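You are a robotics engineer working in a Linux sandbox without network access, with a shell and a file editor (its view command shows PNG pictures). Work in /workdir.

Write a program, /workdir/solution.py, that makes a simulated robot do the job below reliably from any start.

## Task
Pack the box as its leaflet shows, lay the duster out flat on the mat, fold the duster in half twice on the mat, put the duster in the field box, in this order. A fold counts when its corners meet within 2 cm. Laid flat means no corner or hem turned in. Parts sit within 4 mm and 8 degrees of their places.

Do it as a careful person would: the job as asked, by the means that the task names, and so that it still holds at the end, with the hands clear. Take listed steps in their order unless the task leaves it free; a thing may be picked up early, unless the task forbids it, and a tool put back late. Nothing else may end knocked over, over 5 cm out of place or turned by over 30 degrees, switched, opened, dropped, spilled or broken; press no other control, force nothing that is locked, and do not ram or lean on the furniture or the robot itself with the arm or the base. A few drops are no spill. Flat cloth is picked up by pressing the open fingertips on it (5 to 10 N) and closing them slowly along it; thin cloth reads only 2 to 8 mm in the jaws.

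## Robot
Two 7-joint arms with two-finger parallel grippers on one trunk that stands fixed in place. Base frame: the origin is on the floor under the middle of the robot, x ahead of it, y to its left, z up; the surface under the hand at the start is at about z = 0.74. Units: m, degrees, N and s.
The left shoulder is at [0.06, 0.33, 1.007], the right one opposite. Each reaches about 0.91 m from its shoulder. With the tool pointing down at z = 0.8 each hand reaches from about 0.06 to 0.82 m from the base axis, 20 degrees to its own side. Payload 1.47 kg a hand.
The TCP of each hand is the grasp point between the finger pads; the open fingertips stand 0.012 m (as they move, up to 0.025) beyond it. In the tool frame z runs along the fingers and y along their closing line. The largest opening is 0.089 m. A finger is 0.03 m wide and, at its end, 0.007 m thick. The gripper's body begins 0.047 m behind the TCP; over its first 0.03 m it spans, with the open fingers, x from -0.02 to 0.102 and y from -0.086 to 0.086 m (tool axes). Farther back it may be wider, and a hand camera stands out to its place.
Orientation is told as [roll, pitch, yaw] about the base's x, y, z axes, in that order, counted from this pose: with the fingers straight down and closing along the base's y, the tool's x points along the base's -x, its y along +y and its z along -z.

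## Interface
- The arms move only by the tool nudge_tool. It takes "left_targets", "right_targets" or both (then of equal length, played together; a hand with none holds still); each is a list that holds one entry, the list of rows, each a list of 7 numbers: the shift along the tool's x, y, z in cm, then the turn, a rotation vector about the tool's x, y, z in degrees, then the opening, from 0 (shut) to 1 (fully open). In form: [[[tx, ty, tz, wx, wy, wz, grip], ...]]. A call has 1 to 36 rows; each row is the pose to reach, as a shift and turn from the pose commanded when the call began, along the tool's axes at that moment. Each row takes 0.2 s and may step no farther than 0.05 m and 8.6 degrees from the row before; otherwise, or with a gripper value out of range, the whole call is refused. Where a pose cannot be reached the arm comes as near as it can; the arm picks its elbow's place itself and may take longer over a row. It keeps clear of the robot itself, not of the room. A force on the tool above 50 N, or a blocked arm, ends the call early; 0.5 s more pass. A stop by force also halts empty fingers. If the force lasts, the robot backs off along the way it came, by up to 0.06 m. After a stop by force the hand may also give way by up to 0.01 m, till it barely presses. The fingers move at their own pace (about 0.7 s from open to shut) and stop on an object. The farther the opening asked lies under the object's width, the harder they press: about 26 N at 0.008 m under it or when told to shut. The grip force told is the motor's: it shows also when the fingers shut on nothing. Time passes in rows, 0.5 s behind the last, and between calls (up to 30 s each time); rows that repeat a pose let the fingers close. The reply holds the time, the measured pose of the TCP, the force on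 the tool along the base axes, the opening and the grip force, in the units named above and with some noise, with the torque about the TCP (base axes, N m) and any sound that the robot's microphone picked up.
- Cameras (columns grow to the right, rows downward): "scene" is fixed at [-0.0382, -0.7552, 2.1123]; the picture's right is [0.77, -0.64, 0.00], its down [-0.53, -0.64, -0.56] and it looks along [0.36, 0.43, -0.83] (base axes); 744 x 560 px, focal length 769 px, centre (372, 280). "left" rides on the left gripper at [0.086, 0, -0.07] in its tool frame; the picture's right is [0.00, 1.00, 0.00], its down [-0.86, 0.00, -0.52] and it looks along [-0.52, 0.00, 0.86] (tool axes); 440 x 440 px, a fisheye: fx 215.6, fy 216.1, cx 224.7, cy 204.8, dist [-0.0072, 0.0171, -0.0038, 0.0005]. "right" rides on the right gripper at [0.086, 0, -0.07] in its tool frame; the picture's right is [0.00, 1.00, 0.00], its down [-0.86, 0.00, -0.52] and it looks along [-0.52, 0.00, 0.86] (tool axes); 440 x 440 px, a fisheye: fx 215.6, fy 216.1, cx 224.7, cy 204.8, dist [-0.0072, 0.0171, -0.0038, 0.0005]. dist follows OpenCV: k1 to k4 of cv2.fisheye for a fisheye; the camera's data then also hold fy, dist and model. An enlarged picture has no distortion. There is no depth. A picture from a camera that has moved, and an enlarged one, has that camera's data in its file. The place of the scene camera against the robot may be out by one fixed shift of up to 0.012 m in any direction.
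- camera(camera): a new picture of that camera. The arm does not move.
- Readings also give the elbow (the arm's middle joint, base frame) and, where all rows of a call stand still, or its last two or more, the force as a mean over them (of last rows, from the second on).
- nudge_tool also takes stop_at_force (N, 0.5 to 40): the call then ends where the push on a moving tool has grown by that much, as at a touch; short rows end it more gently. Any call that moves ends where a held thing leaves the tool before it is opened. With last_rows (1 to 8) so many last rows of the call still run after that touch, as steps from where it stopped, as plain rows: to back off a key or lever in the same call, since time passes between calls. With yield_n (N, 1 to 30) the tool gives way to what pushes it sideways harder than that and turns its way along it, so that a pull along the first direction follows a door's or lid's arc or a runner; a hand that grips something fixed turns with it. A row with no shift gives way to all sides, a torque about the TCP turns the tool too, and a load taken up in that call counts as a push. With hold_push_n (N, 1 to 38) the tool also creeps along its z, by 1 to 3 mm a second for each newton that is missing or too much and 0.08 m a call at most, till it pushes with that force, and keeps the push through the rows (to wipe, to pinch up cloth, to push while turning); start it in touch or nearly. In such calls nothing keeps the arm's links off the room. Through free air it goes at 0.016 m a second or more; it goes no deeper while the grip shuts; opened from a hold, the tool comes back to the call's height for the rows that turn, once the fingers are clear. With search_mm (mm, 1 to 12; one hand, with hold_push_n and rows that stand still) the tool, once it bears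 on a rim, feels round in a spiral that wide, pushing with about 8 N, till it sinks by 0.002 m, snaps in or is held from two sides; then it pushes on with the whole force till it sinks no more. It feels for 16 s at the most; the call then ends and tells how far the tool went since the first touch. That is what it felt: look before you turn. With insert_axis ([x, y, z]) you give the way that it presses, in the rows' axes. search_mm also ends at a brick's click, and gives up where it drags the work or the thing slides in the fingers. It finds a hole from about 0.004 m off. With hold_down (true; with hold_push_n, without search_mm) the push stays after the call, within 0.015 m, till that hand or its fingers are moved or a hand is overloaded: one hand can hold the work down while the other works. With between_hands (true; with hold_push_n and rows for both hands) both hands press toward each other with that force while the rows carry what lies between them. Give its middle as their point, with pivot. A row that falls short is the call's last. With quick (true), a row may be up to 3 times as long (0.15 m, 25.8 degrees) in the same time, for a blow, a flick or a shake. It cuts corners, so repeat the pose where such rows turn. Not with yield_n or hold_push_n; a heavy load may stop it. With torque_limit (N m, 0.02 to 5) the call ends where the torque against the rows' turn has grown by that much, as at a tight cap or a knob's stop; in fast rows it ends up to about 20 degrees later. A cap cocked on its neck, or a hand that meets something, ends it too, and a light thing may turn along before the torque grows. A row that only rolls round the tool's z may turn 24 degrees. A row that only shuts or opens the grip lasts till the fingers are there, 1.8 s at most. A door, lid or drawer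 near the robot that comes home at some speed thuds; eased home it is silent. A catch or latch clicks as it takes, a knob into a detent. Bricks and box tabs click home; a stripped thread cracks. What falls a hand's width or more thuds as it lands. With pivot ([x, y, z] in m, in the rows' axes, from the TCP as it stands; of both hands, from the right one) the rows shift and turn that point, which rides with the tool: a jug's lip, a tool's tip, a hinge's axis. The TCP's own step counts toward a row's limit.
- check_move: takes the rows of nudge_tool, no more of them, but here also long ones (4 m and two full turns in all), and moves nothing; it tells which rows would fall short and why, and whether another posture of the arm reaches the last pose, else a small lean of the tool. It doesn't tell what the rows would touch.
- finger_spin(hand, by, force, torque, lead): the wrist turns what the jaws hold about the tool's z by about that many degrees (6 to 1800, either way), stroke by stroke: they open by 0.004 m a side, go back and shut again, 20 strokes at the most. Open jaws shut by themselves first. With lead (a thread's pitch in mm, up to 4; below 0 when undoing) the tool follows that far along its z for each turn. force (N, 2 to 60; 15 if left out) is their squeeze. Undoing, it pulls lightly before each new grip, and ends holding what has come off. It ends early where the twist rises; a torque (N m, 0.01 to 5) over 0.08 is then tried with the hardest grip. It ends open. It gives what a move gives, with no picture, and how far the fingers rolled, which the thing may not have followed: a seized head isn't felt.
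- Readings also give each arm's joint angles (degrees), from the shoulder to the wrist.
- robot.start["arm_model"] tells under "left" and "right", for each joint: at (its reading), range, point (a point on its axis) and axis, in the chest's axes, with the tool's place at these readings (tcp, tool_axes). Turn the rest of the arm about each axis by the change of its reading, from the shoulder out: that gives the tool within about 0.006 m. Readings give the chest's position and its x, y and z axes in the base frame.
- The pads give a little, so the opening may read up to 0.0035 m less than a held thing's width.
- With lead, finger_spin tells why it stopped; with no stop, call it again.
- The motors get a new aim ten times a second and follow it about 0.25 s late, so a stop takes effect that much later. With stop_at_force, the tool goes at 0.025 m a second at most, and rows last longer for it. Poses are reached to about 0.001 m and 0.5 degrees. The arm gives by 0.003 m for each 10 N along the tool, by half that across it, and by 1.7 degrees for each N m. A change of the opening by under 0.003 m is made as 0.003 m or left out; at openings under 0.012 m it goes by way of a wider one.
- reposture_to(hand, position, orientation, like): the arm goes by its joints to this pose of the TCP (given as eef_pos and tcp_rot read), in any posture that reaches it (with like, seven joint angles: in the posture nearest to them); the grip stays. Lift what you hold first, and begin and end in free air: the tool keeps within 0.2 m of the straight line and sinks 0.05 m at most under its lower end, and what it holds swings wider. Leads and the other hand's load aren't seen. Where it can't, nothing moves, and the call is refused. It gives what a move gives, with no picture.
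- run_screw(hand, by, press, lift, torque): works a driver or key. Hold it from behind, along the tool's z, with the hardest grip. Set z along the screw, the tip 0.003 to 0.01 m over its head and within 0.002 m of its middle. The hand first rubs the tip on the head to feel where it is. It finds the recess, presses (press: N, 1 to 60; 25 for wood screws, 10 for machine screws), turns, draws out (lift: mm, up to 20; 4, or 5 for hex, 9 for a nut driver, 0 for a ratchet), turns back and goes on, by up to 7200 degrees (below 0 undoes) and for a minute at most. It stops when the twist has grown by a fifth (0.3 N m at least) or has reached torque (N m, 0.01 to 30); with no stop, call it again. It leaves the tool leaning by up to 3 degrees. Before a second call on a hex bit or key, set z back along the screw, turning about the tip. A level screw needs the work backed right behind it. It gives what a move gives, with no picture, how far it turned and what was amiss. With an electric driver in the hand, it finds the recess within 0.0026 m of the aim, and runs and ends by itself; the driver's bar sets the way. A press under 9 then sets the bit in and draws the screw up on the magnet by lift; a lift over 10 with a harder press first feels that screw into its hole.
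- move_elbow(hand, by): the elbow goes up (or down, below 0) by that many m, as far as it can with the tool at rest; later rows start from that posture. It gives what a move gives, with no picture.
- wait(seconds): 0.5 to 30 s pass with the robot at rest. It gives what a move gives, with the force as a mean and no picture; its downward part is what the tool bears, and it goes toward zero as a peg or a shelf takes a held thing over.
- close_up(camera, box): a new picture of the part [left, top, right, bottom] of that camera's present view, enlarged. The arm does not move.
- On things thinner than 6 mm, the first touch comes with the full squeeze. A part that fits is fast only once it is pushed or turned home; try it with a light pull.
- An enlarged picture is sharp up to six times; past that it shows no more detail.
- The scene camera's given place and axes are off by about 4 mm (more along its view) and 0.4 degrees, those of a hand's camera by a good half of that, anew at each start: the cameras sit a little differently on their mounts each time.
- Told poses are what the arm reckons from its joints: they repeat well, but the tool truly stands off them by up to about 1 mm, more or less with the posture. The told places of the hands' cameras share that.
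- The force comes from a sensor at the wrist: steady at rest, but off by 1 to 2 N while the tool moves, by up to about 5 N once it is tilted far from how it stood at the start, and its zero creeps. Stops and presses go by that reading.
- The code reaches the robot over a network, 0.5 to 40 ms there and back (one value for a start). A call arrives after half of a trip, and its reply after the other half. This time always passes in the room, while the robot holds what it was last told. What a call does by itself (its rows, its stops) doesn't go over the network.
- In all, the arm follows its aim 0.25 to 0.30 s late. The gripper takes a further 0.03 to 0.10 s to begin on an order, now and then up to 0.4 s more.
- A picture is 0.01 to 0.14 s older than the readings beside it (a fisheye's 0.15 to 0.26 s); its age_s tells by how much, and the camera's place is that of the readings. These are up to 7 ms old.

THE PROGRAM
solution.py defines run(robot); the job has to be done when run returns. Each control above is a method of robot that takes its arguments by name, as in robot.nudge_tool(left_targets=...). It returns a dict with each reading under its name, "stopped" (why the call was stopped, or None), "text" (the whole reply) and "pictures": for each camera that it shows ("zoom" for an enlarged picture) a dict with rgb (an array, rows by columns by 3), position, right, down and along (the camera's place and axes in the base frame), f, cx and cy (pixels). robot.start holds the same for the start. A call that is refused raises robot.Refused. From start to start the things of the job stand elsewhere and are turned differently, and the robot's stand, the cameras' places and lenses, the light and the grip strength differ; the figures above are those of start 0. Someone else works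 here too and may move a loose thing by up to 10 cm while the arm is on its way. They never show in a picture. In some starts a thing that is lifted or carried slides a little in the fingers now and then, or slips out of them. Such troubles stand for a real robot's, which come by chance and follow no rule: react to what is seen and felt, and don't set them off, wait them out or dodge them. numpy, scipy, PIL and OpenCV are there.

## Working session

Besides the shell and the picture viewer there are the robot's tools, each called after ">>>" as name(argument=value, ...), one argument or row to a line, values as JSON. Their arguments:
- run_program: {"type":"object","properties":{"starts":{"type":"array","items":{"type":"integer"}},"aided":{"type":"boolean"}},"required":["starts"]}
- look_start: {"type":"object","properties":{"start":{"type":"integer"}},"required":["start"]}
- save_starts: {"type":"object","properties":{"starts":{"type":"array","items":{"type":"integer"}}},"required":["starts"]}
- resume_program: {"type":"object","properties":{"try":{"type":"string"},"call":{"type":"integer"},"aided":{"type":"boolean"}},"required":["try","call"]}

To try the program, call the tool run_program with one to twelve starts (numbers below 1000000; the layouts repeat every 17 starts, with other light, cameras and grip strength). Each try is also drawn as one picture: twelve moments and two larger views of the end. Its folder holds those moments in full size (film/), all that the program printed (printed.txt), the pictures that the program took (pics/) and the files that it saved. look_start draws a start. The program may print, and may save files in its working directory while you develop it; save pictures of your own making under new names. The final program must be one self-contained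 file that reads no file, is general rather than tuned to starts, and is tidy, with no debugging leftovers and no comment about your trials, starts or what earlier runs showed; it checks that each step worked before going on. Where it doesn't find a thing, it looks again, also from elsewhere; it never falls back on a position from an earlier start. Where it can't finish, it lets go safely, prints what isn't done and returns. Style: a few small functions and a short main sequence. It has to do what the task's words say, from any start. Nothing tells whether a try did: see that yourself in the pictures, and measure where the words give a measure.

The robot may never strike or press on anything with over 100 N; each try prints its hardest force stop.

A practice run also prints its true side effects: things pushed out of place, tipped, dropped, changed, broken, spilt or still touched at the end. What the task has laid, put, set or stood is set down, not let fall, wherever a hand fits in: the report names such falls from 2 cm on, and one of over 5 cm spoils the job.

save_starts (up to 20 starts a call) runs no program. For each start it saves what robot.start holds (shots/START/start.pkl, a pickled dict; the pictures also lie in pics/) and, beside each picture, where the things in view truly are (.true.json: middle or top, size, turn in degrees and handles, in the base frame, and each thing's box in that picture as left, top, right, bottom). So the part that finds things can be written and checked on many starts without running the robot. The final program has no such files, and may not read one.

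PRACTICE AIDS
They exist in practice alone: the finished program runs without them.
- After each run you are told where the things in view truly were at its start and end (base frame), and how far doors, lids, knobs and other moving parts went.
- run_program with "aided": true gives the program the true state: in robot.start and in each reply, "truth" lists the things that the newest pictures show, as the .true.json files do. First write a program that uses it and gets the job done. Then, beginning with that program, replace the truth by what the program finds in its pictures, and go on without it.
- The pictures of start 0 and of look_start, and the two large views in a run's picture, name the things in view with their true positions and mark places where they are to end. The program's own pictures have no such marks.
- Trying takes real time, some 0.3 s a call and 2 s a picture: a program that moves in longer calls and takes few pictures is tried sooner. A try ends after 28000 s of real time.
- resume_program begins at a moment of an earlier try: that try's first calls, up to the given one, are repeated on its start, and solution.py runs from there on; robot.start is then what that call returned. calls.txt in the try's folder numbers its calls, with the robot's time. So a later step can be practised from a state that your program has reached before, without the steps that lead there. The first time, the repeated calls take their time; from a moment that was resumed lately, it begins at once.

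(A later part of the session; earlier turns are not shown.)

>>> run_program(
  starts=[105,106,107,108,109,110,111,112,113,115,116,117],
  aided=true,
)

```text
start 105: the program ran to its end; ended at 569 s after 370 calls; force stops 0; side effects: none; picture: runs/094_start105/film.png
truly, at the start (base frame, m): flight pack middle [0.554, -0.442, 0.795], turned -119.0 degrees; flight pack middle [0.632, -0.552, 0.795], turned -25.0 degrees; glue bottle middle [0.626, -0.492, 0.791], turned 41.0 degrees; propeller tube middle [0.604, -0.365, 0.807], turned 176.0 degrees; cell checker middle [0.622, -0.287, 0.778], turned -72.0 degrees; duster middle [0.666, 0.005, 0.762], its own corners [[0.605, 0.087, 0.741], [0.569, 0.022, 0.747], [0.776, -0.113, 0.746], [0.716, 0.078, 0.741]], 19% lying open; mat top [0.482, 0.024, 0.74], turned -90.0 degrees; field box top [0.343, -0.421, 0.746], turned -90.0 degrees; field box middle [0.375, -0.421, 0.763], turned -90.0 degrees; field box leaflet middle [0.851, -0.352, 0.873], turned -82.0 degrees
truly, at the end (base frame, m): flight pack middle [0.477, -0.324, 0.801], turned -90.0 degrees; flight pack middle [0.477, -0.367, 0.801], turned -90.0 degrees; glue bottle middle [0.477, -0.416, 0.797], turned 40.0 degrees; propeller tube middle [0.476, -0.47, 0.813], turned 179.0 degrees; cell checker middle [0.477, -0.521, 0.784], turned -90.0 degrees; duster middle [0.348, -0.423, 0.75], its own corners [[0.433, -0.333, 0.747], [0.422, -0.327, 0.75], [0.428, -0.325, 0.756], [0.411, -0.324, 0.769]], 26% lying open; mat top [0.482, 0.024, 0.74], turned -90.0 degrees; field box top [0.343, -0.421, 0.746], turned -90.0 degrees; field box middle [0.375, -0.421, 0.763], turned -90.0 degrees; folded teal t-shirt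 middle [0.378, 0.461, 0.771], turned -89.0 degrees; folded teal t-shirt middle [0.376, 0.453, 0.75], turned -91.0 degrees; charging chart middle [0.243, -0.764, 0.873], turned 0.0 degrees; carton of wheels middle [0.937, 0.31, 1.236], turned -88.0 degrees

start 106: the program ran to its end; ended at 419 s after 277 calls; force stops 0; side effects: none; picture: runs/094_start106/film.png
truly, at the start (base frame, m): flight pack middle [0.573, -0.399, 0.795], turned -76.0 degrees; flight pack middle [0.629, -0.392, 0.795], turned -90.0 degrees; glue bottle middle [0.649, -0.498, 0.791], turned 60.0 degrees; propeller tube middle [0.657, -0.307, 0.807], turned -171.0 degrees; cell checker middle [0.582, -0.488, 0.778], turned 131.0 degrees; duster middle [0.688, 0.021, 0.763], its own corners [[0.624, 0.107, 0.741], [0.597, 0.017, 0.748], [0.799, -0.068, 0.741], [0.64, 0.078, 0.784]], 18% lying open; mat top [0.482, 0.024, 0.74], turned -90.0 degrees; field box top [0.343, -0.421, 0.746], turned -90.0 degrees; field box middle [0.375, -0.421, 0.763], turned -90.0 degrees; field box leaflet middle [0.861, -0.318, 0.873], turned -95.0 degrees
truly, at the end (base frame, m): flight pack middle [0.476, -0.322, 0.801], turned -90.0 degrees; flight pack middle [0.476, -0.367, 0.801], turned 90.0 degrees; glue bottle middle [0.476, -0.415, 0.797], turned 33.0 degrees; propeller tube middle [0.476, -0.469, 0.813], turned -170.0 degrees; cell checker middle [0.476, -0.52, 0.784], turned -90.0 degrees; duster middle [0.344, -0.427, 0.75], its own corners [[0.412, -0.323, 0.757], [0.414, -0.339, 0.757], [0.424, -0.331, 0.751], [0.422, -0.329, 0.759]], 26% lying open; mat top [0.482, 0.024, 0.74], turned -90.0 degrees; field box top [0.343, -0.421, 0.746], turned -90.0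 degrees; field box middle [0.375, -0.421, 0.763], turned -90.0 degrees; folded teal t-shirt middle [0.378, 0.461, 0.771], turned -89.0 degrees; folded teal t-shirt middle [0.376, 0.453, 0.75], turned -91.0 degrees; charging chart middle [0.243, -0.764, 0.873], turned 0.0 degrees

start 107: the program ran to its end; ended at 420 s after 263 calls; force stops 0; side effects: none; picture: runs/094_start107/film.png
truly, at the start (base frame, m): flight pack middle [0.581, -0.298, 0.795], turned -87.0 degrees; flight pack middle [0.652, -0.301, 0.795], turned -133.0 degrees; glue bottle middle [0.556, -0.403, 0.791], turned -24.0 degrees; propeller tube middle [0.652, -0.373, 0.807], turned -107.0 degrees; cell checker middle [0.589, -0.534, 0.778], turned 133.0 degrees; duster middle [0.691, 0.079, 0.762], its own corners [[0.655, 0.162, 0.741], [0.601, 0.102, 0.741], [0.737, -0.06, 0.741], [0.664, 0.11, 0.79]], 17% lying open; mat top [0.482, 0.024, 0.74], turned -90.0 degrees; field box top [0.344, -0.421, 0.746], turned -90.0 degrees; field box middle [0.375, -0.421, 0.763], turned -90.0 degrees; field box leaflet middle [0.847, -0.354, 0.873], turned -98.0 degrees; folded teal t-shirt middle [0.378, 0.461, 0.771], turned -89.0 degrees
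truly, at the end (base frame, m): flight pack middle [0.477, -0.324, 0.801], turned -90.0 degrees; flight pack middle [0.478, -0.367, 0.801], turned -90.0 degrees; glue bottle middle [0.477, -0.415, 0.797], turned -5.0 degrees; propeller tube middle [0.476, -0.47, 0.813], turned -106.0 degrees; cell checker middle [0.478, -0.52, 0.784], turned -90.0 degrees; duster middle [0.341, -0.432, 0.75], its own corners [[0.42, -0.333, 0.747], [0.414, -0.329, 0.75], [0.404, -0.322, 0.749], [0.395, -0.336, 0.769]], 27% lying open; mat top [0.482, 0.024, 0.74], turned -90.0 degrees; field box top [0.344, -0.421, 0.746], turned -90.0 degrees; field box middle [0.375, -0.421, 0.763], turned -90.0 degrees; folded teal t-shirt middle [0.378, 0.461, 0.771], turned -89.0 degrees; folded teal t-shirt middle [0.376, 0.453, 0.75], turned -91.0 degrees; charging chart middle [0.243, -0.764, 0.873], turned 0.0 degrees

start 108: the program ran to its end; ended at 570 s after 338 calls; force stops 0; side effects: none; picture: runs/094_start108/film.png
truly, at the start (base frame, m): flight pack middle [0.563, -0.31, 0.795], turned 49.0 degrees; flight pack middle [0.556, -0.393, 0.795], turned 65.0 degrees; glue bottle middle [0.686, -0.542, 0.791], turned -160.0 degrees; propeller tube middle [0.649, -0.461, 0.807], turned 117.0 degrees; cell checker middle [0.677, -0.316, 0.778], turned -128.0 degrees; duster middle [0.652, 0.01, 0.763], its own corners [[0.598, 0.089, 0.741], [0.559, 0.022, 0.747], [0.758, -0.084, 0.763], [0.623, 0.066, 0.781]], 18% lying open; mat top [0.482, 0.024, 0.74], turned -90.0 degrees; field box top [0.343, -0.421, 0.746], turned -90.0 degrees; charging chart middle [0.243, -0.764, 0.873], turned 0.0 degrees; field box middle [0.375, -0.421, 0.763], turned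 -90.0 degrees
truly, at the end (base frame, m): flight pack middle [0.477, -0.366, 0.801], turned 90.0 degrees; flight pack middle [0.477, -0.323, 0.801], turned 90.0 degrees; glue bottle middle [0.476, -0.416, 0.797], turned -160.0 degrees; propeller tube middle [0.476, -0.47, 0.813], turned 122.0 degrees; cell checker middle [0.478, -0.52, 0.784], turned -90.0 degrees; duster middle [0.545, 0.057, 0.742], its own corners [[0.695, -0.153, 0.753], [0.383, -0.133, 0.759], [0.405, 0.264, 0.76], [0.697, 0.248, 0.743]], 98% lying open; mat top [0.482, 0.024, 0.74], turned -90.0 degrees; field box top [0.344, -0.421, 0.746], turned -90.0 degrees; field box middle [0.375, -0.421, 0.763], turned -90.0 degrees; folded teal t-shirt middle [0.378, 0.461, 0.771], turned -89.0 degrees; folded teal t-shirt middle [0.376, 0.453, 0.75], turned -91.0 degrees; carton of wheels middle [0.937, 0.31, 1.236], turned -88.0 degrees
Stopped, as the duster does not lie flat. Not done: laying the duster flat, folding it twice, putting it in the box.

start 109: the program ran to its end; ended at 591 s after 361 calls; force stops 0; side effects: none; picture: runs/094_start109/film.png
truly, at the start (base frame, m): flight pack middle [0.472, -0.585, 0.795], turned -90.0 degrees; flight pack middle [0.597, -0.318, 0.795], turned 163.0 degrees; glue bottle middle [0.671, -0.346, 0.791], turned 14.0 degrees; propeller tube middle [0.554, -0.459, 0.807], turned 107.0 degrees; cell checker middle [0.664, -0.404, 0.778], turned 81.0 degrees; duster middle [0.58, 0.056, 0.76], its own corners [[0.527, 0.15, 0.741], [0.481, 0.082, 0.748], [0.683, -0.082, 0.741], [0.572, 0.126, 0.747]], 20% lying open; mat top [0.482, 0.024, 0.74], turned -90.0 degrees; field box top [0.343, -0.421, 0.746], turned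 -90.0 degrees; field box middle [0.375, -0.421, 0.763], turned -90.0 degrees; field box leaflet middle [0.859, -0.324, 0.873], turned -84.0 degrees
truly, at the end (base frame, m): flight pack middle [0.476, -0.368, 0.801], turned 90.0 degrees; flight pack middle [0.476, -0.324, 0.801], turned 90.0 degrees; glue bottle middle [0.477, -0.416, 0.797], turned 50.0 degrees; propeller tube middle [0.477, -0.47, 0.813], turned 106.0 degrees; cell checker middle [0.476, -0.521, 0.784], turned -90.0 degrees; duster middle [0.457, -0.011, 0.761], its own corners [[0.405, -0.023, 0.741], [0.379, -0.044, 0.747], [0.47, 0.112, 0.745], [0.423, 0.028, 0.741]], 17% lying open; mat top [0.482, 0.024, 0.74], turned -90.0 degrees; field box top [0.343, -0.421, 0.746], turned -90.0 degrees; field box middle [0.375, -0.421, 0.763], turned -90.0 degrees; folded teal t-shirt middle [0.378, 0.461, 0.771], turned -89.0 degrees; folded teal t-shirt middle [0.376, 0.453, 0.75], turned -91.0 degrees
Stopped, as the duster does not lie flat. Not done: laying the duster flat, folding it twice, putting it in the box.

start 110: the program ran to its end; ended at 558 s after 340 calls; force stops 0; side effects: none; picture: runs/094_start110/film.png
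truly, at the start (base frame, m): flight pack middle [0.686, -0.327, 0.795], turned -131.0 degrees; flight pack middle [0.547, -0.287, 0.795], turned 8.0 degrees; glue bottle middle [0.567, -0.233, 0.791], turned 123.0 degrees; propeller tube middle [0.64, -0.191, 0.807], turned -92.0 degrees; cell checker middle [0.679, -0.441, 0.778], turned 87.0 degrees; duster middle [0.673, 0.103, 0.763], its own corners [[0.62, 0.199, 0.741], [0.57, 0.119, 0.751], [0.777, 0.001, 0.741], [0.668, 0.119, 0.791]], 17% lying open; mat top [0.482, 0.124, 0.74], turned -90.0 degrees; field box top [0.343, -0.321, 0.746], turned -90.0 degrees; charging chart middle [0.243, -0.664, 0.873], turned 0.0 degrees; folded teal t-shirt middle [0.378, 0.561, 0.771], turned -89.0 degrees; folded teal t-shirt middle [0.376, 0.553, 0.75], turned -91.0 degrees; field box middle [0.375, -0.321, 0.763], turned -90.0 degrees
truly, at the end (base frame, m): flight pack middle [0.477, -0.223, 0.801], turned -90.0 degrees; flight pack middle [0.477, -0.267, 0.801], turned -91.0 degrees; glue bottle middle [0.477, -0.315, 0.797], turned 134.0 degrees; propeller tube middle [0.475, -0.37, 0.813], turned -97.0 degrees; cell checker middle [0.474, -0.421, 0.784], turned -91.0 degrees; duster middle [0.355, -0.321, 0.751], its own corners [[0.442, -0.228, 0.755], [0.43, -0.225, 0.748], [0.429, -0.225, 0.763], [0.44, -0.248, 0.754]], 26% lying open; mat top [0.482, 0.124, 0.74], turned -90.0 degrees; field box top [0.343, -0.319, 0.746], turned -91.0 degrees; field box middle [0.375, -0.319, 0.763], turned -91.0 degrees; folded teal t-shirt middle [0.378, 0.561, 0.771], turned -89.0 degrees; folded teal t-shirt middle [0.376, 0.553, 0.75], turned -91.0 degrees; charging chart middle [0.243, -0.664, 0.873], turned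 0.0 degrees

start 111: the program ran to its end; ended at 549 s after 311 calls; force stops 0; side effects: none; picture: runs/094_start111/film.png
truly, at the start (base frame, m): flight pack middle [0.635, -0.551, 0.795], turned 59.0 degrees; flight pack middle [0.505, -0.59, 0.795], turned -6.0 degrees; glue bottle middle [0.565, -0.504, 0.791], turned -115.0 degrees; propeller tube middle [0.555, -0.348, 0.807], turned 18.0 degrees; cell checker middle [0.602, -0.406, 0.778], turned 90.0 degrees; duster middle [0.575, 0.004, 0.76], its own corners [[0.535, 0.104, 0.741], [0.478, 0.043, 0.741], [0.647, -0.127, 0.741], [0.701, 0.019, 0.741]], 22% lying open; mat top [0.482, 0.024, 0.74], turned -90.0 degrees; field box top [0.344, -0.421, 0.746], turned -90.0 degrees; charging chart middle [0.243, -0.764, 0.873], turned 0.0 degrees; field box middle [0.375, -0.421, 0.763], turned -90.0 degrees
truly, at the end (base frame, m): flight pack middle [0.477, -0.324, 0.801], turned -90.0 degrees; flight pack middle [0.477, -0.368, 0.801], turned 90.0 degrees; glue bottle middle [0.477, -0.415, 0.797], turned -117.0 degrees; propeller tube middle [0.478, -0.469, 0.813], turned 17.0 degrees; cell checker middle [0.477, -0.52, 0.784], turned -90.0 degrees; duster middle [0.474, 0.012, 0.742], its own corners [[0.673, 0.167, 0.741], [0.655, -0.115, 0.741], [0.27, -0.149, 0.741], [0.291, 0.141, 0.754]], 97% lying open; mat top [0.482, 0.024, 0.74], turned -90.0 degrees; field box top [0.344, -0.421, 0.746], turned -90.0 degrees; field box middle [0.375, -0.421, 0.763], turned -90.0 degrees; folded teal t-shirt middle [0.378, 0.461, 0.771], turned -89.0 degrees; folded teal t-shirt middle [0.376, 0.453, 0.75], turned -91.0 degrees; carton of wheels middle [0.937, 0.31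, 1.236], turned -88.0 degrees
Stopped, as the duster does not lie flat. Not done: laying the duster flat, folding it twice, putting it in the box.

start 112: the program ran to its end; ended at 417 s after 278 calls; force stops 0; side effects: none; picture: runs/094_start112/film.png
truly, at the start (base frame, m): flight pack middle [0.562, -0.365, 0.795], turned 36.0 degrees; flight pack middle [0.653, -0.39, 0.795], turned -30.0 degrees; glue bottle middle [0.546, -0.492, 0.791], turned 172.0 degrees; propeller tube middle [0.584, -0.287, 0.807], turned -164.0 degrees; cell checker middle [0.676, -0.285, 0.778], turned 1.0 degrees; duster middle [0.607, 0.083, 0.761], its own corners [[0.535, 0.173, 0.741], [0.513, 0.097, 0.752], [0.699, -0.016, 0.741], [0.605, 0.16, 0.762]], 20% lying open; mat top [0.482, 0.074, 0.74], turned -90.0 degrees; field box top [0.343, -0.371, 0.746], turned -90.0 degrees; field box middle [0.375, -0.371, 0.763], turned -90.0 degrees; field box leaflet middle [0.858, -0.288, 0.873], turned -93.0 degrees
truly, at the end (base frame, m): flight pack middle [0.477, -0.273, 0.801], turned 90.0 degrees; flight pack middle [0.477, -0.317, 0.801], turned -90.0 degrees; glue bottle middle [0.477, -0.366, 0.797], turned 171.0 degrees; propeller tube middle [0.477, -0.42, 0.813], turned -167.0 degrees; cell checker middle [0.477, -0.471, 0.784], turned -90.0 degrees; duster middle [0.347, -0.374, 0.75], its own corners [[0.417, -0.269, 0.755], [0.411, -0.273, 0.756], [0.426, -0.281, 0.749], [0.412, -0.272, 0.747]], 26% lying open; mat top [0.482, 0.074, 0.74], turned -90.0 degrees; field box top [0.343, -0.371, 0.746], turned -90.0 degrees; field box middle [0.375, -0.371, 0.763], turned -90.0 degrees; folded teal t-shirt middle [0.378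, 0.511, 0.771], turned -89.0 degrees; folded teal t-shirt middle [0.376, 0.503, 0.75], turned -91.0 degrees; charging chart middle [0.239, -0.72, 0.873], turned 3.0 degrees

start 113: the program ran to its end; ended at 1153 s after 834 calls; force stops 0; side effects: none; picture: runs/094_start113/film.png
truly, at the start (base frame, m): flight pack middle [0.565, -0.413, 0.795], turned 140.0 degrees; flight pack middle [0.63, -0.5, 0.795], turned -115.0 degrees; glue bottle middle [0.603, -0.306, 0.791], turned 177.0 degrees; propeller tube middle [0.642, -0.443, 0.807], turned 72.0 degrees; cell checker middle [0.551, -0.535, 0.778], turned -132.0 degrees; duster middle [0.612, 0.044, 0.761], its own corners [[0.545, 0.13, 0.741], [0.513, 0.06, 0.741], [0.718, -0.068, 0.751], [0.62, 0.104, 0.741]], 19% lying open; mat top [0.482, 0.024, 0.74], turned -90.0 degrees; field box top [0.343, -0.421, 0.746], turned -90.0 degrees; charging chart middle [0.243, -0.764, 0.873], turned 0.0 degrees; field box middle [0.375, -0.421, 0.763], turned -90.0 degrees
truly, at the end (base frame, m): flight pack middle [0.477, -0.367, 0.801], turned 89.0 degrees; flight pack middle [0.476, -0.324, 0.801], turned -90.0 degrees; glue bottle middle [0.475, -0.416, 0.797], turned 15.0 degrees; propeller tube middle [0.475, -0.47, 0.813], turned -90.0 degrees; cell checker middle [0.601, -0.545, 0.748], turned -121.0 degrees; duster middle [0.612, 0.044, 0.761], its own corners [[0.545, 0.13, 0.741], [0.513, 0.06, 0.741], [0.718, -0.068, 0.751], [0.62, 0.104, 0.741]], 19% lying open; mat top [0.482, 0.024, 0.74], turned -90.0 degrees; field box top [0.343, -0.421, 0.746], turned -90.0 degrees; field box middle [0.375, -0.421, 0.763], turned -90.0 degrees; folded teal t-shirt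 middle [0.378, 0.461, 0.771], turned -89.0 degrees; folded teal t-shirt middle [0.376, 0.453, 0.75], turned -91.0 degrees; field box leaflet middle [0.815, -0.303, 0.873], turned -87.0 degrees
Stopped, as the box is not packed. Not done: packing the box, laying the duster flat, folding it twice, putting it in the box.

start 115: the program ran to its end; ended at 593 s after 338 calls; force stops 0; side effects: none; picture: runs/094_start115/film.png
truly, at the start (base frame, m): flight pack middle [0.549, -0.445, 0.795], turned -122.0 degrees; flight pack middle [0.637, -0.526, 0.795], turned -45.0 degrees; glue bottle middle [0.576, -0.574, 0.791], turned 91.0 degrees; propeller tube middle [0.627, -0.343, 0.807], turned 84.0 degrees; cell checker middle [0.632, -0.464, 0.778], turned -45.0 degrees; duster middle [0.625, 0.031, 0.759], its own corners [[0.564, 0.107, 0.741], [0.533, 0.048, 0.741], [0.745, -0.055, 0.741], [0.608, 0.099, 0.741]], 20% lying open; mat top [0.482, 0.024, 0.74], turned -90.0 degrees; field box top [0.343, -0.421, 0.746], turned -90.0 degrees; charging chart middle [0.243, -0.764, 0.873], turned 0.0 degrees; field box middle [0.375, -0.421, 0.763], turned -90.0 degrees
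truly, at the end (base frame, m): flight pack middle [0.478, -0.324, 0.801], turned -90.0 degrees; flight pack middle [0.477, -0.368, 0.801], turned -90.0 degrees; glue bottle middle [0.477, -0.416, 0.797], turned -72.0 degrees; propeller tube middle [0.477, -0.471, 0.813], turned 79.0 degrees; cell checker middle [0.477, -0.52, 0.784], turned -90.0 degrees; duster middle [0.387, 0.005, 0.746], its own corners [[0.592, -0.148, 0.741], [0.282, -0.168, 0.756], [0.313, 0.226, 0.747], [0.329, 0.0, 0.776]], 52% lying open; mat top [0.482, 0.024, 0.74], turned -90.0 degrees; field box top [0.343, -0.421, 0.746], turned -90.0 degrees; field box middle [0.375, -0.421, 0.763], turned -90.0 degrees; folded teal t-shirt middle [0.378, 0.461, 0.771], turned -89.0 degrees; folded teal t-shirt middle [0.376, 0.453, 0.75], turned -91.0 degrees
Stopped, as the duster does not lie flat. Not done: laying the duster flat, folding it twice, putting it in the box.

start 116: the simulator could not run this start; take another

start 117: the program ran to its end; ended at 636 s after 354 calls; force stops 0; side effects: none; picture: runs/094_start117/film.png
truly, at the start (base frame, m): flight pack middle [0.558, -0.376, 0.795], turned 163.0 degrees; flight pack middle [0.67, -0.433, 0.795], turned 2.0 degrees; glue bottle middle [0.695, -0.307, 0.791], turned 88.0 degrees; propeller tube middle [0.64, -0.329, 0.807], turned -62.0 degrees; cell checker middle [0.545, -0.591, 0.778], turned 18.0 degrees; duster middle [0.614, 0.017, 0.761], its own corners [[0.553, 0.106, 0.741], [0.524, 0.035, 0.745], [0.737, -0.085, 0.741], [0.591, 0.059, 0.781]], 18% lying open; mat top [0.482, 0.024, 0.74], turned -90.0 degrees; field box top [0.343, -0.421, 0.746], turned -90.0 degrees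; field box middle [0.375, -0.421, 0.763], turned -90.0 degrees
truly, at the end (base frame, m): flight pack middle [0.48, -0.324, 0.801], turned 90.0 degrees; flight pack middle [0.478, -0.368, 0.801], turned -90.0 degrees; glue bottle middle [0.478, -0.417, 0.797], turned -43.0 degrees; propeller tube middle [0.478, -0.472, 0.813], turned -58.0 degrees; cell checker middle [0.477, -0.522, 0.784], turned -90.0 degrees; duster middle [0.396, 0.037, 0.745], its own corners [[0.25, 0.179, 0.744], [0.22, -0.112, 0.752], [0.623, -0.079, 0.741], [0.514, 0.191, 0.741]], 78% lying open; mat top [0.482, 0.024, 0.74], turned -90.0 degrees; field box top [0.345, -0.421, 0.746], turned -90.0 degrees; field box middle [0.377, -0.421, 0.763], turned -90.0 degrees; folded teal t-shirt middle [0.378, 0.461, 0.771], turned -89.0 degrees; folded teal t-shirt middle [0.376, 0.453, 0.75], turned -91.0 degrees
Stopped, as the duster does not lie flat. Not done: laying the duster flat, folding it twice, putting it in the box.
```

```bash
cd /workdir; cat > dev/tl.sh <<'E'
for d in $(ls -d runs/$1_start* | sort -t t -k3 -n); do echo -n "${d##*start}: "; grep -E "REPORT|TROUBLE|^STAGE|PACKED" $d/log.txt | cut -c1-60 | awk '/PACKED/{printf "P:%s ", $2} /REPORT/{printf "%s:%s(%s) ", substr($2,1,4),$3,$6} /TROUBLE/{printf "[%s] ", substr($0,9,36)} /STAGE/{printf "%s:%s ", $2,$3}' | cut -c1-700; echo; done
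E
sh dev/tl.sh 094; python3 dev/rel.py 094 | grep -v -E "VARIANT|lifted|not lie flat|TROUBLE the part|TROUBLE the next"; for s in 105 106 107 108 109 110 111 112 115 117; do echo == $s; grep -E "SETBACK" runs/094_start$s/log.txt | cut -c9-120 | tr '\n' '|'; echo; done
```

```text
105: P:171.3 None:173(0.189) [the duster slipped] fail:294(0.243) unfu:393(0.886) redr:429(0.985) iron:450(1.006) fold:484 fold:530 fold:545 stowed:569 

106: P:175.0 None:177(0.178) unfu:274(1.012) fold:313 fold:358 fold:378 fold:394 stowed:419 

107: P:156.5 None:159(0.171) unfu:249(0.888) redr:276(0.99) iron:299(1.008) fold:335 fold:378 fold:395 stowed:420 

108: P:120.6 None:123(0.185) unfu:268(0.814) redr:300(1.003) iron:324(1.022) fold:358 fold:402 [the edges of the fold do not meet] fold:407(0.27) unfu:512(0.702) redr:543(0.972) iron:566(1.008) [the duster does not lie flat] 

109: [the hand was stopped on its way [('c] P:226.8 None:230(0.187) unfu:372(0.865) redr:400(1.004) iron:423(1.011) fold:461 [the duster slipped] fold:507(0.143) [the place is out of reach] fail:587(0.16) [the duster does not lie flat] 

110: P:165.7 None:168(0.177) unfu:317(0.803) redr:355(0.997) iron:377(1.0) redr:408(1.014) fold:449 fold:492 fold:509 fold:532 stowed:558 

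111: P:153.4 None:156(0.199) unfu:263(0.857) redr:291(0.95) iron:305(0.976) [the duster slipped] fail:339(0.321) unfu:486(0.841) redr:518(1.005) iron:545(1.005) [the duster does not lie flat] 

112: P:135.1 None:138(0.193) unfu:255(0.904) redr:282(1.017) iron:295(1.016) fold:332 fold:373 fold:390 stowed:416 

113: [the hand was stopped on its way [('g] [the fingers meet something [('glue b] [the fingers meet something [('glue b] [the hand was stopped on its way [('p] 

115: P:123.9 None:126(0.195) unfu:227(0.717) redr:259(1.001) iron:271(1.001) fold:306 fold:351 [the edges of the fold do not meet] fold:358(0.281) unfu:506(0.582) unfu:589(0.515) [the duster does not lie flat] 

117: P:171.2 None:173(0.159) unfu:278(0.888) redr:310(0.989) iron:331(1.001) redr:360(1.002) iron:387(1.008) fold:423 fold:468 [the place is out of reach] misp:475(0.266) [a hand was stopped on its way] fail:528(0.171) unfu:633(0.784) [the duster does not lie flat] 

094_start105
    TROUBLE the duster slipped
    strip  BO-BI [-5, -8, 6] TO-TI [-8, 0, 14] [0, 1, 2, 3]
    hang2        BO [-25, -7, 31]    TI [3, -13, 24]     TO [19, 4, 27]      BIz 25 xy 45 3d 46
    down         BO [-6, -7, 1]      TI [3, -11, 7]      TO [0, 3, 23]       BIz  1 xy 14 3d 25
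    fold         BO [-5, -7, 1]      TI [4, -11, 7]      TO [1, 3, 23]       BIz  1 xy 14 3d 25
    fold         BO [-5, -7, 1]      TI [4, -11, 7]      TO [1, 3, 23]       BIz  1 xy 14 3d 25
    carried      BO [-22, -10, 59]   TI [0, -11, 54]     TO [20, 2, 57]      BIz 53 xy 44 3d 44
    INBOX 0.242 -0.0116
    stowed       BO [-6, -11, 7]     TI [2, -6, 16]      TO [3, 11, 29]      BIz 10 xy 24 3d 32
094_start106
    strip  BO-BI [-5, -4, 0] TO-TI [-8, -4, 4] [2, 3, 0, 1]
    hang2        BO [-17, 1, 27]     TI [0, 3, 26]       TO [22, 20, 33]     BIz 30 xy 43 3d 44
    down         BO [-6, -2, 5]      TI [-2, -3, 13]     TO [-4, 16, 10]     BIz 11 xy 19 3d 19
    fold         BO [-6, -2, 5]      TI [-2, -3, 13]     TO [-4, 16, 10]     BIz 11 xy 19 3d 19
    fold         BO [-6, -1, 5]      TI [-2, -4, 8]      TO [-5, -3, 10]     BIz  7 xy 6 3d 7
    fold         BO [-6, -1, 5]      TI [-1, -4, 8]      TO [-4, -3, 10]     BIz  7 xy 6 3d 7
    carried      BO [-13, 3, 47]     TI [-2, 8, 47]      TO [12, 9, 65]      BIz 51 xy 26 3d 31
    INBOX 0.24 -0.007
    stowed       BO [-2, -2, 11]     TI [6, 10, 17]      TO [-10, 8, 17]     BIz 19 xy 16 3d 16
094_start107
    strip  BO-BI [-1, -1, 10] TO-TI [-13, 2, 18] [0, 1, 2, 3]
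    hang2        BO [-16, -5, 30]    TI [2, -1, 21]      TO [21, -8, 47]     BIz 24 xy 37 3d 41
    down         BO [-9, -5, 1]      TI [2, -5, 3]       TO [-17, -6, 22]    BIz  1 xy 19 3d 28
    fold         BO [-8, -5, 1]      TI [2, -5, 3]       TO [-17, -7, 22]    BIz  1 xy 19 3d 28
    fold         BO [-7, -5, 1]      TI [3, -4, 3]       TO [-16, -7, 22]    BIz  1 xy 19 3d 27
    carried      BO [-21, -6, 53]    TI [1, 6, 46]       TO [20, 21, 64]     BIz 50 xy 49 3d 50
    INBOX 0.253 -0.003
    stowed       BO [-4, -6, 7]      TI [7, 10, 9]       TO [-7, 19, 29]     BIz 10 xy 25 3d 33
094_start108
    strip  BO-BI [5, 6, 20] TO-TI [-8, 4, 2] [0, 1, 2, 3]
    hang2        BO [-33, 17, 35]    TI [-4, -9, 29]     TO [5, 22, 31]      BIz 27 xy 39 3d 39
    down         BO [-9, 2, 1]       TI [-1, -15, 1]     TO [1, 17, 5]       BIz  5 xy 32 3d 32
    fold         BO [-9, 1, 1]       TI [-1, -15, 1]     TO [0, 16, 5]       BIz  5 xy 31 3d 31
    TROUBLE the edges of the fold do not meet
094_start109
    TROUBLE the hand was stopped on its way [('cell c', [0.684, -0.434, 0.75], 90)]
    strip  BO-BI [-5, -4, 16] TO-TI [-8, -3, -2] [2, 3, 0, 1]
    hang2        BO [-26, -9, 24]    TI [5, -3, 17]      TO [5, 10, 21]      BIz 21 xy 36 3d 36
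    TROUBLE the duster slipped
    TROUBLE the place is out of reach
094_start110
    strip  BO-BI [-6, -8, 1] TO-TI [-1, -3, 2] [0, 1, 2, 3]
    hang2        BO [-12, -8, 27]    TI [7, -6, 29]      TO [5, -7, 39]      BIz 36 xy 19 3d 21
    down         BO [-2, -5, 1]      TI [2, -4, 15]      TO [-3, -5, 14]     BIz  1 xy 6 3d 15
    fold         BO [-2, -5, 1]      TI [3, -4, 15]      TO [-3, -6, 14]     BIz  1 xy 7 3d 15
    fold         BO [-2, -5, 1]      TI [2, -4, 15]      TO [-3, -6, 14]     BIz  1 xy 7 3d 15
    fold         BO [-2, -4, 1]      TI [2, -3, 14]      TO [-4, -4, 13]     BIz  1 xy 6 3d 14
    carried      BO [-11, -14, 50]   TI [11, -1, 51]     TO [16, -4, 79]     BIz 54 xy 29 3d 41
    INBOX 0.237 -0.0004
    stowed       BO [-3, -12, 15]    TI [0, 1, 23]       TO [-23, -10, 14]   BIz  8 xy 25 3d 27
094_start111
    TROUBLE the duster slipped
094_start112
    strip  BO-BI [-17, -9, -3] TO-TI [-7, -3, 3] [2, 3, 0, 1]
    hang2        BO [-7, -13, 31]    TI [6, -17, 32]     TO [17, -10, 39]    BIz 30 xy 24 3d 25
    down         BO [-7, -11, 1]     TI [-1, -15, 3]     TO [-6, -11, 8]     BIz  1 xy 15 3d 15
    fold         BO [-7, -11, 1]     TI [0, -15, 3]      TO [-6, -11, 8]     BIz  1 xy 15 3d 15
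    fold         BO [-7, -11, 1]     TI [0, -15, 3]      TO [-6, -11, 8]     BIz  1 xy 15 3d 15
    carried      BO [-2, -7, 53]     TI [8, -9, 49]      TO [22, 0, 57]      BIz 52 xy 25 3d 25
    INBOX 0.248 -0.0152
    stowed       BO [-9, -14, 9]     TI [3, -5, 15]      TO [-1, 1, 16]      BIz  7 xy 17 3d 18
094_start113
    TROUBLE the hand was stopped on its way [('glue b', [0.607, -0.44, 0.755], 91)]
    TROUBLE the fingers meet something [('glue b', [0.607, -0.44, 0.755], 90)]
    TROUBLE the fingers meet something [('glue b', [0.601, -0.442, 0.755], 90)]
    TROUBLE the hand was stopped on its way [('propel', [0.616, -0.526, 0.758], 90)]
094_start115
    strip  BO-BI [-3, -2, 2] TO-TI [-11, 3, 10] [0, 1, 2, 3]
    hang2        BO [-26, 7, 30]     TI [5, -10, 25]     TO [27, -17, 54]    BIz 25 xy 58 3d 63
    down         BO [-6, -1, 1]      TI [2, -15, 5]      TO [-25, -23, 17]   BIz  1 xy 34 3d 38
    fold         BO [-5, -2, 1]      TI [5, -15, 5]      TO [-21, -25, 17]   BIz  1 xy 33 3d 36
    TROUBLE the edges of the fold do not meet
094_start117
    strip  BO-BI [-4, -1, 2] TO-TI [-12, 4, 15] [0, 1, 2, 3]
    hang2        BO [-18, -6, 34]    TI [-2, -7, 28]     TO [27, -6, 54]     BIz 30 xy 45 3d 49
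    down         BO [-8, -5, 1]      TI [4, -9, 1]       TO [-23, -9, 21]    BIz  2 xy 27 3d 34
    fold         BO [-9, -4, 1]      TI [4, -9, 1]       TO [-23, -9, 21]    BIz  2 xy 27 3d 34
    TROUBLE the place is out of reach
    TROUBLE a hand was stopped on its way
== 105
[0. 0.] spare [5.6 3.5] end 4.4|[0.008 0.   ] spare [6.6 3.7] end 6.5|[0.011 0.   ] spare [6.6 3.7] end 6.5|
== 106
[0.004 0.   ] spare [2.9 2.4] end 3.5|[0.021 0.   ] spare [5.5 3.3] end 6.1|[0. 0.] spare [5.2 3.3] end 6.1|[0. 0.] spare [5.3 3.4] end 6.0|
== 107
[0. 0.] spare [7.8 2.3] end 4.8|[0.    0.006] spare [2.8 4.2] end 9.7|[0.    0.006] spare [3.  4.2] end 9.5|
== 108
[0. 0.] spare [9.2 3. ] end 6.9|[0.022 0.004] spare [ 5.3 -0.6] end 16.1|
== 109
[0.004 0.   ] spare [7.1 3.2] end 4.6|
== 110
[0. 0.] spare [8.6 3.3] end 4.9|[0.    0.006] spare [6.  5.1] end 5.2|[0.    0.006] spare [6.1 5. ] end 5.0|[0.    0.007] spare [7.6 4.9] end 5.4|
== 111

== 112
[0. 0.] spare [6.  1.4] end 6.9|[0. 0.] spare [4.5 2.8] end 8.3|[0. 0.] spare [4.7 2.8] end 8.5|
== 115
[0. 0.] spare [5.8 1.9] end 7.9|[0.    0.011] spare [ 0.4 -4.5] end 23.4|
== 117
[0. 0.] spare [4.9 3.6] end 5.5|[0.    0.017] spare [4.3 2.4] end 12.9|
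```

```bash
cd /workdir; grep -v -E "^  \[|^  picture|SURVEY|ELBOW|^BOX" runs/094_start113/log.txt | cut -c1-200 | awk '/cell checker/{f=1} f' | head -70
```

```text
EXAMINE cell checker [ 0.545 -0.561  0.748] 0.81 [ 0.547 -0.561  0.746] tilt 91 ('true-est', [0.5, -0.7, 2.2], 'yaw', -13.4, 'tilt', 90)
GRIP propeller tube False [ 0.693 -0.51   0.769 96.803  0.    -0.     0.349] gap 0.0424
TAKE [0.028 0.588 0.469] [ 0.2 -0.2  0.3]
CARRY 0.915
  NOTE ["stopped in row 7 (right hand): the force on the tool changed by as much as was asked; the commanded pose now lies on the row's line, as far along as t"]
short {'right': (array([  0.363,  -0.108,   0.776, 307.299,  -0.083,   0.439,   0.349]), array([  0.363,  -0.108,   0.766, 307.384,  -0.023,   0.36 ,   0.349]))}
DOWN 5.6 [ 0.3 -0.1 -0.4] [0.01, 0.04, 0.0]
EXAMINE propeller tube [ 0.359 -0.103  0.758] 0.85 [ 0.359 -0.103  0.759] tilt 93 ('true-est', [0.6, -0.1, -0.5], 'yaw', 0, 'tilt', 90)
TAKE [-0.182 -0.098 -0.768] [ 0.2 -0.4  0. ]
CARRY 0.881
  NOTE ["stopped in row 7 (right hand): the force on the tool changed by as much as was asked; the commanded pose now lies on the row's line, as far along as t"]
short {'right': (array([  0.366,  -0.112,   0.852, 127.327, -24.183,  31.988,   0.349]), array([  0.366,  -0.112,   0.847, 127.221, -24.056,  31.832,   0.349]))}
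DOWN 1.3 [ 0.  -0.4  0.9] [-0.04, 0.04, 0.02]
EXAMINE cell checker [ 0.545 -0.562  0.748] 0.81 [ 0.546 -0.561  0.746] tilt 91 ('true-est', [1.0, -0.7, 1.6], 'yaw', 67.7, 'tilt', 90)
EXAMINE propeller tube [ 0.355 -0.097  0.807] 0.78 [ 0.355 -0.097  0.807] tilt 0 ('true-est', [-0.0, 0.3, 0.4], 'yaw', 0, 'tilt', 0)
GRIP propeller tube True [ 0.355 -0.097  0.868 93.89  -0.     0.     0.349] gap 0.1175
TAKE [0.251 0.091 0.569] [ 0.2 -0.4  0. ]
CARRY 1.015
SLOT [ 0.803 -0.019] -0.24 0.79
HELD 0.95 [ 0.632  1.099 -1.246] [ 0.    -0.944  0.018] ('true-est', [-1.1, -1.2, 1.2], 'yaw', 0, 'tilt', 0)
  NOTE ["stopped in row 9 (right hand): the force on the tool changed by as much as was asked; the commanded pose now lies on the row's line, as far along as t"]
short {'right': (array([ 0.476, -0.472,  0.875, 89.7  ,  0.005,  0.9  ,  0.349]), array([ 0.476, -0.471,  0.872, 89.746,  0.004,  0.944,  0.349]))}
DOWN -1.2 [ 0.2 -0.2  0.6] [0.05, 0.07, 0.02]
SEATED propeller tube 0.92 ('true-est', [-2.3, -0.1, -0.5], 'yaw', 0, 'tilt', 0)
EXAMINE cell checker [ 0.545 -0.561  0.748] 0.82 [ 0.546 -0.561  0.748] tilt 92 ('true-est', [0.6, -0.5, 0.1], 'yaw', 44.8, 'tilt', 90)
GRIP cell checker
  NOTE ["stopped in row 1 (right hand): the force on the tool changed by as much as was asked; the commanded pose now lies on the row's line, as far along as t"]
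short {'right': (array([  0.548,  -0.565,   0.78 , 289.5  ,   0.094,   0.033,   0.   ]), array([  0.548,  -0.565,   0.772, 289.58 ,   0.   ,   0.   ,   0.   ]))}
PULL [ 0.561 -0.599  0.78 ] [-0.1  1.4  4.4]
EXAMINE cell checker [ 0.558 -0.592  0.748] 0.84 [ 0.559 -0.591  0.748] tilt 91 ('true-est', [1.0, -0.0, 0.4], 'yaw', -169.3, 'tilt', 90)
GRIP cell checker
  NOTE ["stopped in row 1 (right hand): the force on the tool changed by as much as was asked; the commanded pose now lies on the row's line, as far along as t"]
short {'right': (array([  0.558,  -0.587,   0.78 , 284.6  ,  -0.097,  -0.025,   0.   ]), array([  0.558,  -0.587,   0.772, 284.291,   0.   ,   0.   ,   0.   ]))}
PULL [ 0.55  -0.554  0.78 ] [ 0.9 -1.9  3.8]
EXAMINE cell checker [ 0.553 -0.559  0.748] 0.82 [ 0.554 -0.559  0.748] tilt 90 ('true-est', [0.4, 0.2, 0.2], 'yaw', -94.6, 'tilt', 90)
GRIP cell checker
  NOTE ["stopped in row 1 (right hand): the force on the tool changed by as much as was asked; the commanded pose now lies on the row's line, as far along as t"]
short {'right': (array([  0.555,  -0.563,   0.78 , 289.4  ,   0.128,  -0.061,   0.   ]), array([  0.555,  -0.563,   0.772, 289.486,   0.   ,   0.   ,   0.   ]))}
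PULL [ 0.567 -0.596  0.78 ] [-0.3  1.4  5.3]
EXAMINE cell checker [ 0.564 -0.591  0.748] 0.84 [ 0.565 -0.591  0.748] tilt 93 ('true-est', [0.9, -0.5, 0.4], 'yaw', -160.5, 'tilt', 90)
GRIP cell checker
  NOTE ["stopped in row 1 (right hand): the force on the tool changed by as much as was asked; the commanded pose now lies on the row's line, as far along as t"]
short {'right': (array([  0.564,  -0.588,   0.78 , 289.1  ,  -0.033,   0.094,   0.   ]), array([  0.564,  -0.587,   0.772, 289.099,   0.   ,   0.   ,   0.   ]))}
PULL [ 0.553 -0.555  0.78 ] [ 1.2 -1.2  3.3]
EXAMINE cell checker [ 0.553 -0.558  0.748] 0.82 [ 0.555 -0.558  0.748] tilt 93 ('true-est', [0.4, 0.1, -0.1], 'yaw', 109.6, 'tilt', 90)
GRIP cell checker
  NOTE ["stopped in row 1 (right hand): the force on the tool changed by as much as was asked; the commanded pose now lies on the row's line, as far along as t"]
short {'right': (array([  0.556,  -0.561,   0.78 , 290.4  ,   0.094,   0.035,   0.   ]), array([  0.556,  -0.562,   0.772, 290.343,   0.   ,   0.   ,   0.   ]))}
PULL [ 0.568 -0.595  0.78 ] [0.1 1.  3.8]
EXAMINE cell checker [ 0.566 -0.59   0.748] 0.84 [ 0.567 -0.589  0.748] tilt 93 ('true-est', [0.1, -0.3, 0.2], 'yaw', -114.7, 'tilt', 90)
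GRIP cell checker
  NOTE ["stopped in row 1 (right hand): the force on the tool changed by as much as was asked; the commanded pose now lies on the row's line, as far along as t"]
short {'right': (array([  0.566,  -0.585,   0.78 , 283.7  ,   0.   ,   0.   ,   0.   ]), array([  0.566,  -0.585,   0.772, 283.921,   0.   ,   0.   ,   0.   ]))}
PULL [ 0.557 -0.552  0.78 ] [ 0.6 -1.9  4.9]
EXAMINE cell checker [ 0.559 -0.557  0.748] 0.82 [ 0.56  -0.557  0.748] tilt 90 ('true-est', [-0.2, 0.3, -0.3], 'yaw', -71.5, 'tilt', 90)
GRIP cell checker
  NOTE ["stopped in row 1 (right hand): the force on the tool changed by as much as was asked; the commanded pose now lies on the row's line, as far along as t"]
short {'right': (array([  0.561,  -0.56 ,   0.78 , 290.2  ,   0.01 ,  -0.316,   0.   ]), array([  0.562,  -0.561,   0.772, 290.46 ,   0.   ,   0.   ,   0.   ]))}
PULL [ 0.575 -0.594  0.78 ] [0.5 0.6 5. ]
EXAMINE cell checker [ 0.57  -0.587  0.748] 0.82 [ 0.572 -0.585  0.747] tilt 90 ('true-est', [1.2, -0.8, 1.1], 'yaw', 164.3, 'tilt', 90)
GRIP cell checker
  NOTE ["stopped in row 1 (right hand): the force on the tool changed by as much as was asked; the commanded pose now lies on the row's line, as far along as t"]
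short {'right': (array([  0.571,  -0.581,   0.78 , 285.1  ,   0.29 ,   0.078,   0.   ]), array([  0.571,  -0.581,   0.772, 285.021,   0.   ,   0.   ,   0.   ]))}
PULL [ 0.561 -0.548  0.78 ] [ 0.2 -1.5  5.2]
EXAMINE cell checker [ 0.566 -0.56   0.748] 0.82 [ 0.569 -0.56   0.748] tilt 90 ('true-est', [0.3, -0.6, -0.1], 'yaw', -63.7, 'tilt', 90)
GRIP cell checker
  NOTE ["stopped in row 1 (right hand): the force on the tool changed by as much as was asked; the commanded pose now lies on the row's line, as far along as t"]
short {'right': (array([  0.57 ,  -0.564,   0.78 , 290.4  ,  -0.222,   0.024,   0.   ]), array([  0.57 ,  -0.564,   0.772, 290.469,   0.   ,   0.   ,   0.   ]))}
PULL [ 0.582 -0.598  0.78 ] [-0.8  0.8  4.9]
EXAMINE cell checker [ 0.585 -0.586  0.748] 0.84 [ 0.585 -0.584  0.747] tilt 91 ('true-est', [0.3, -1.0, 1.3], 'yaw', -67.0, 'tilt', 90)
```

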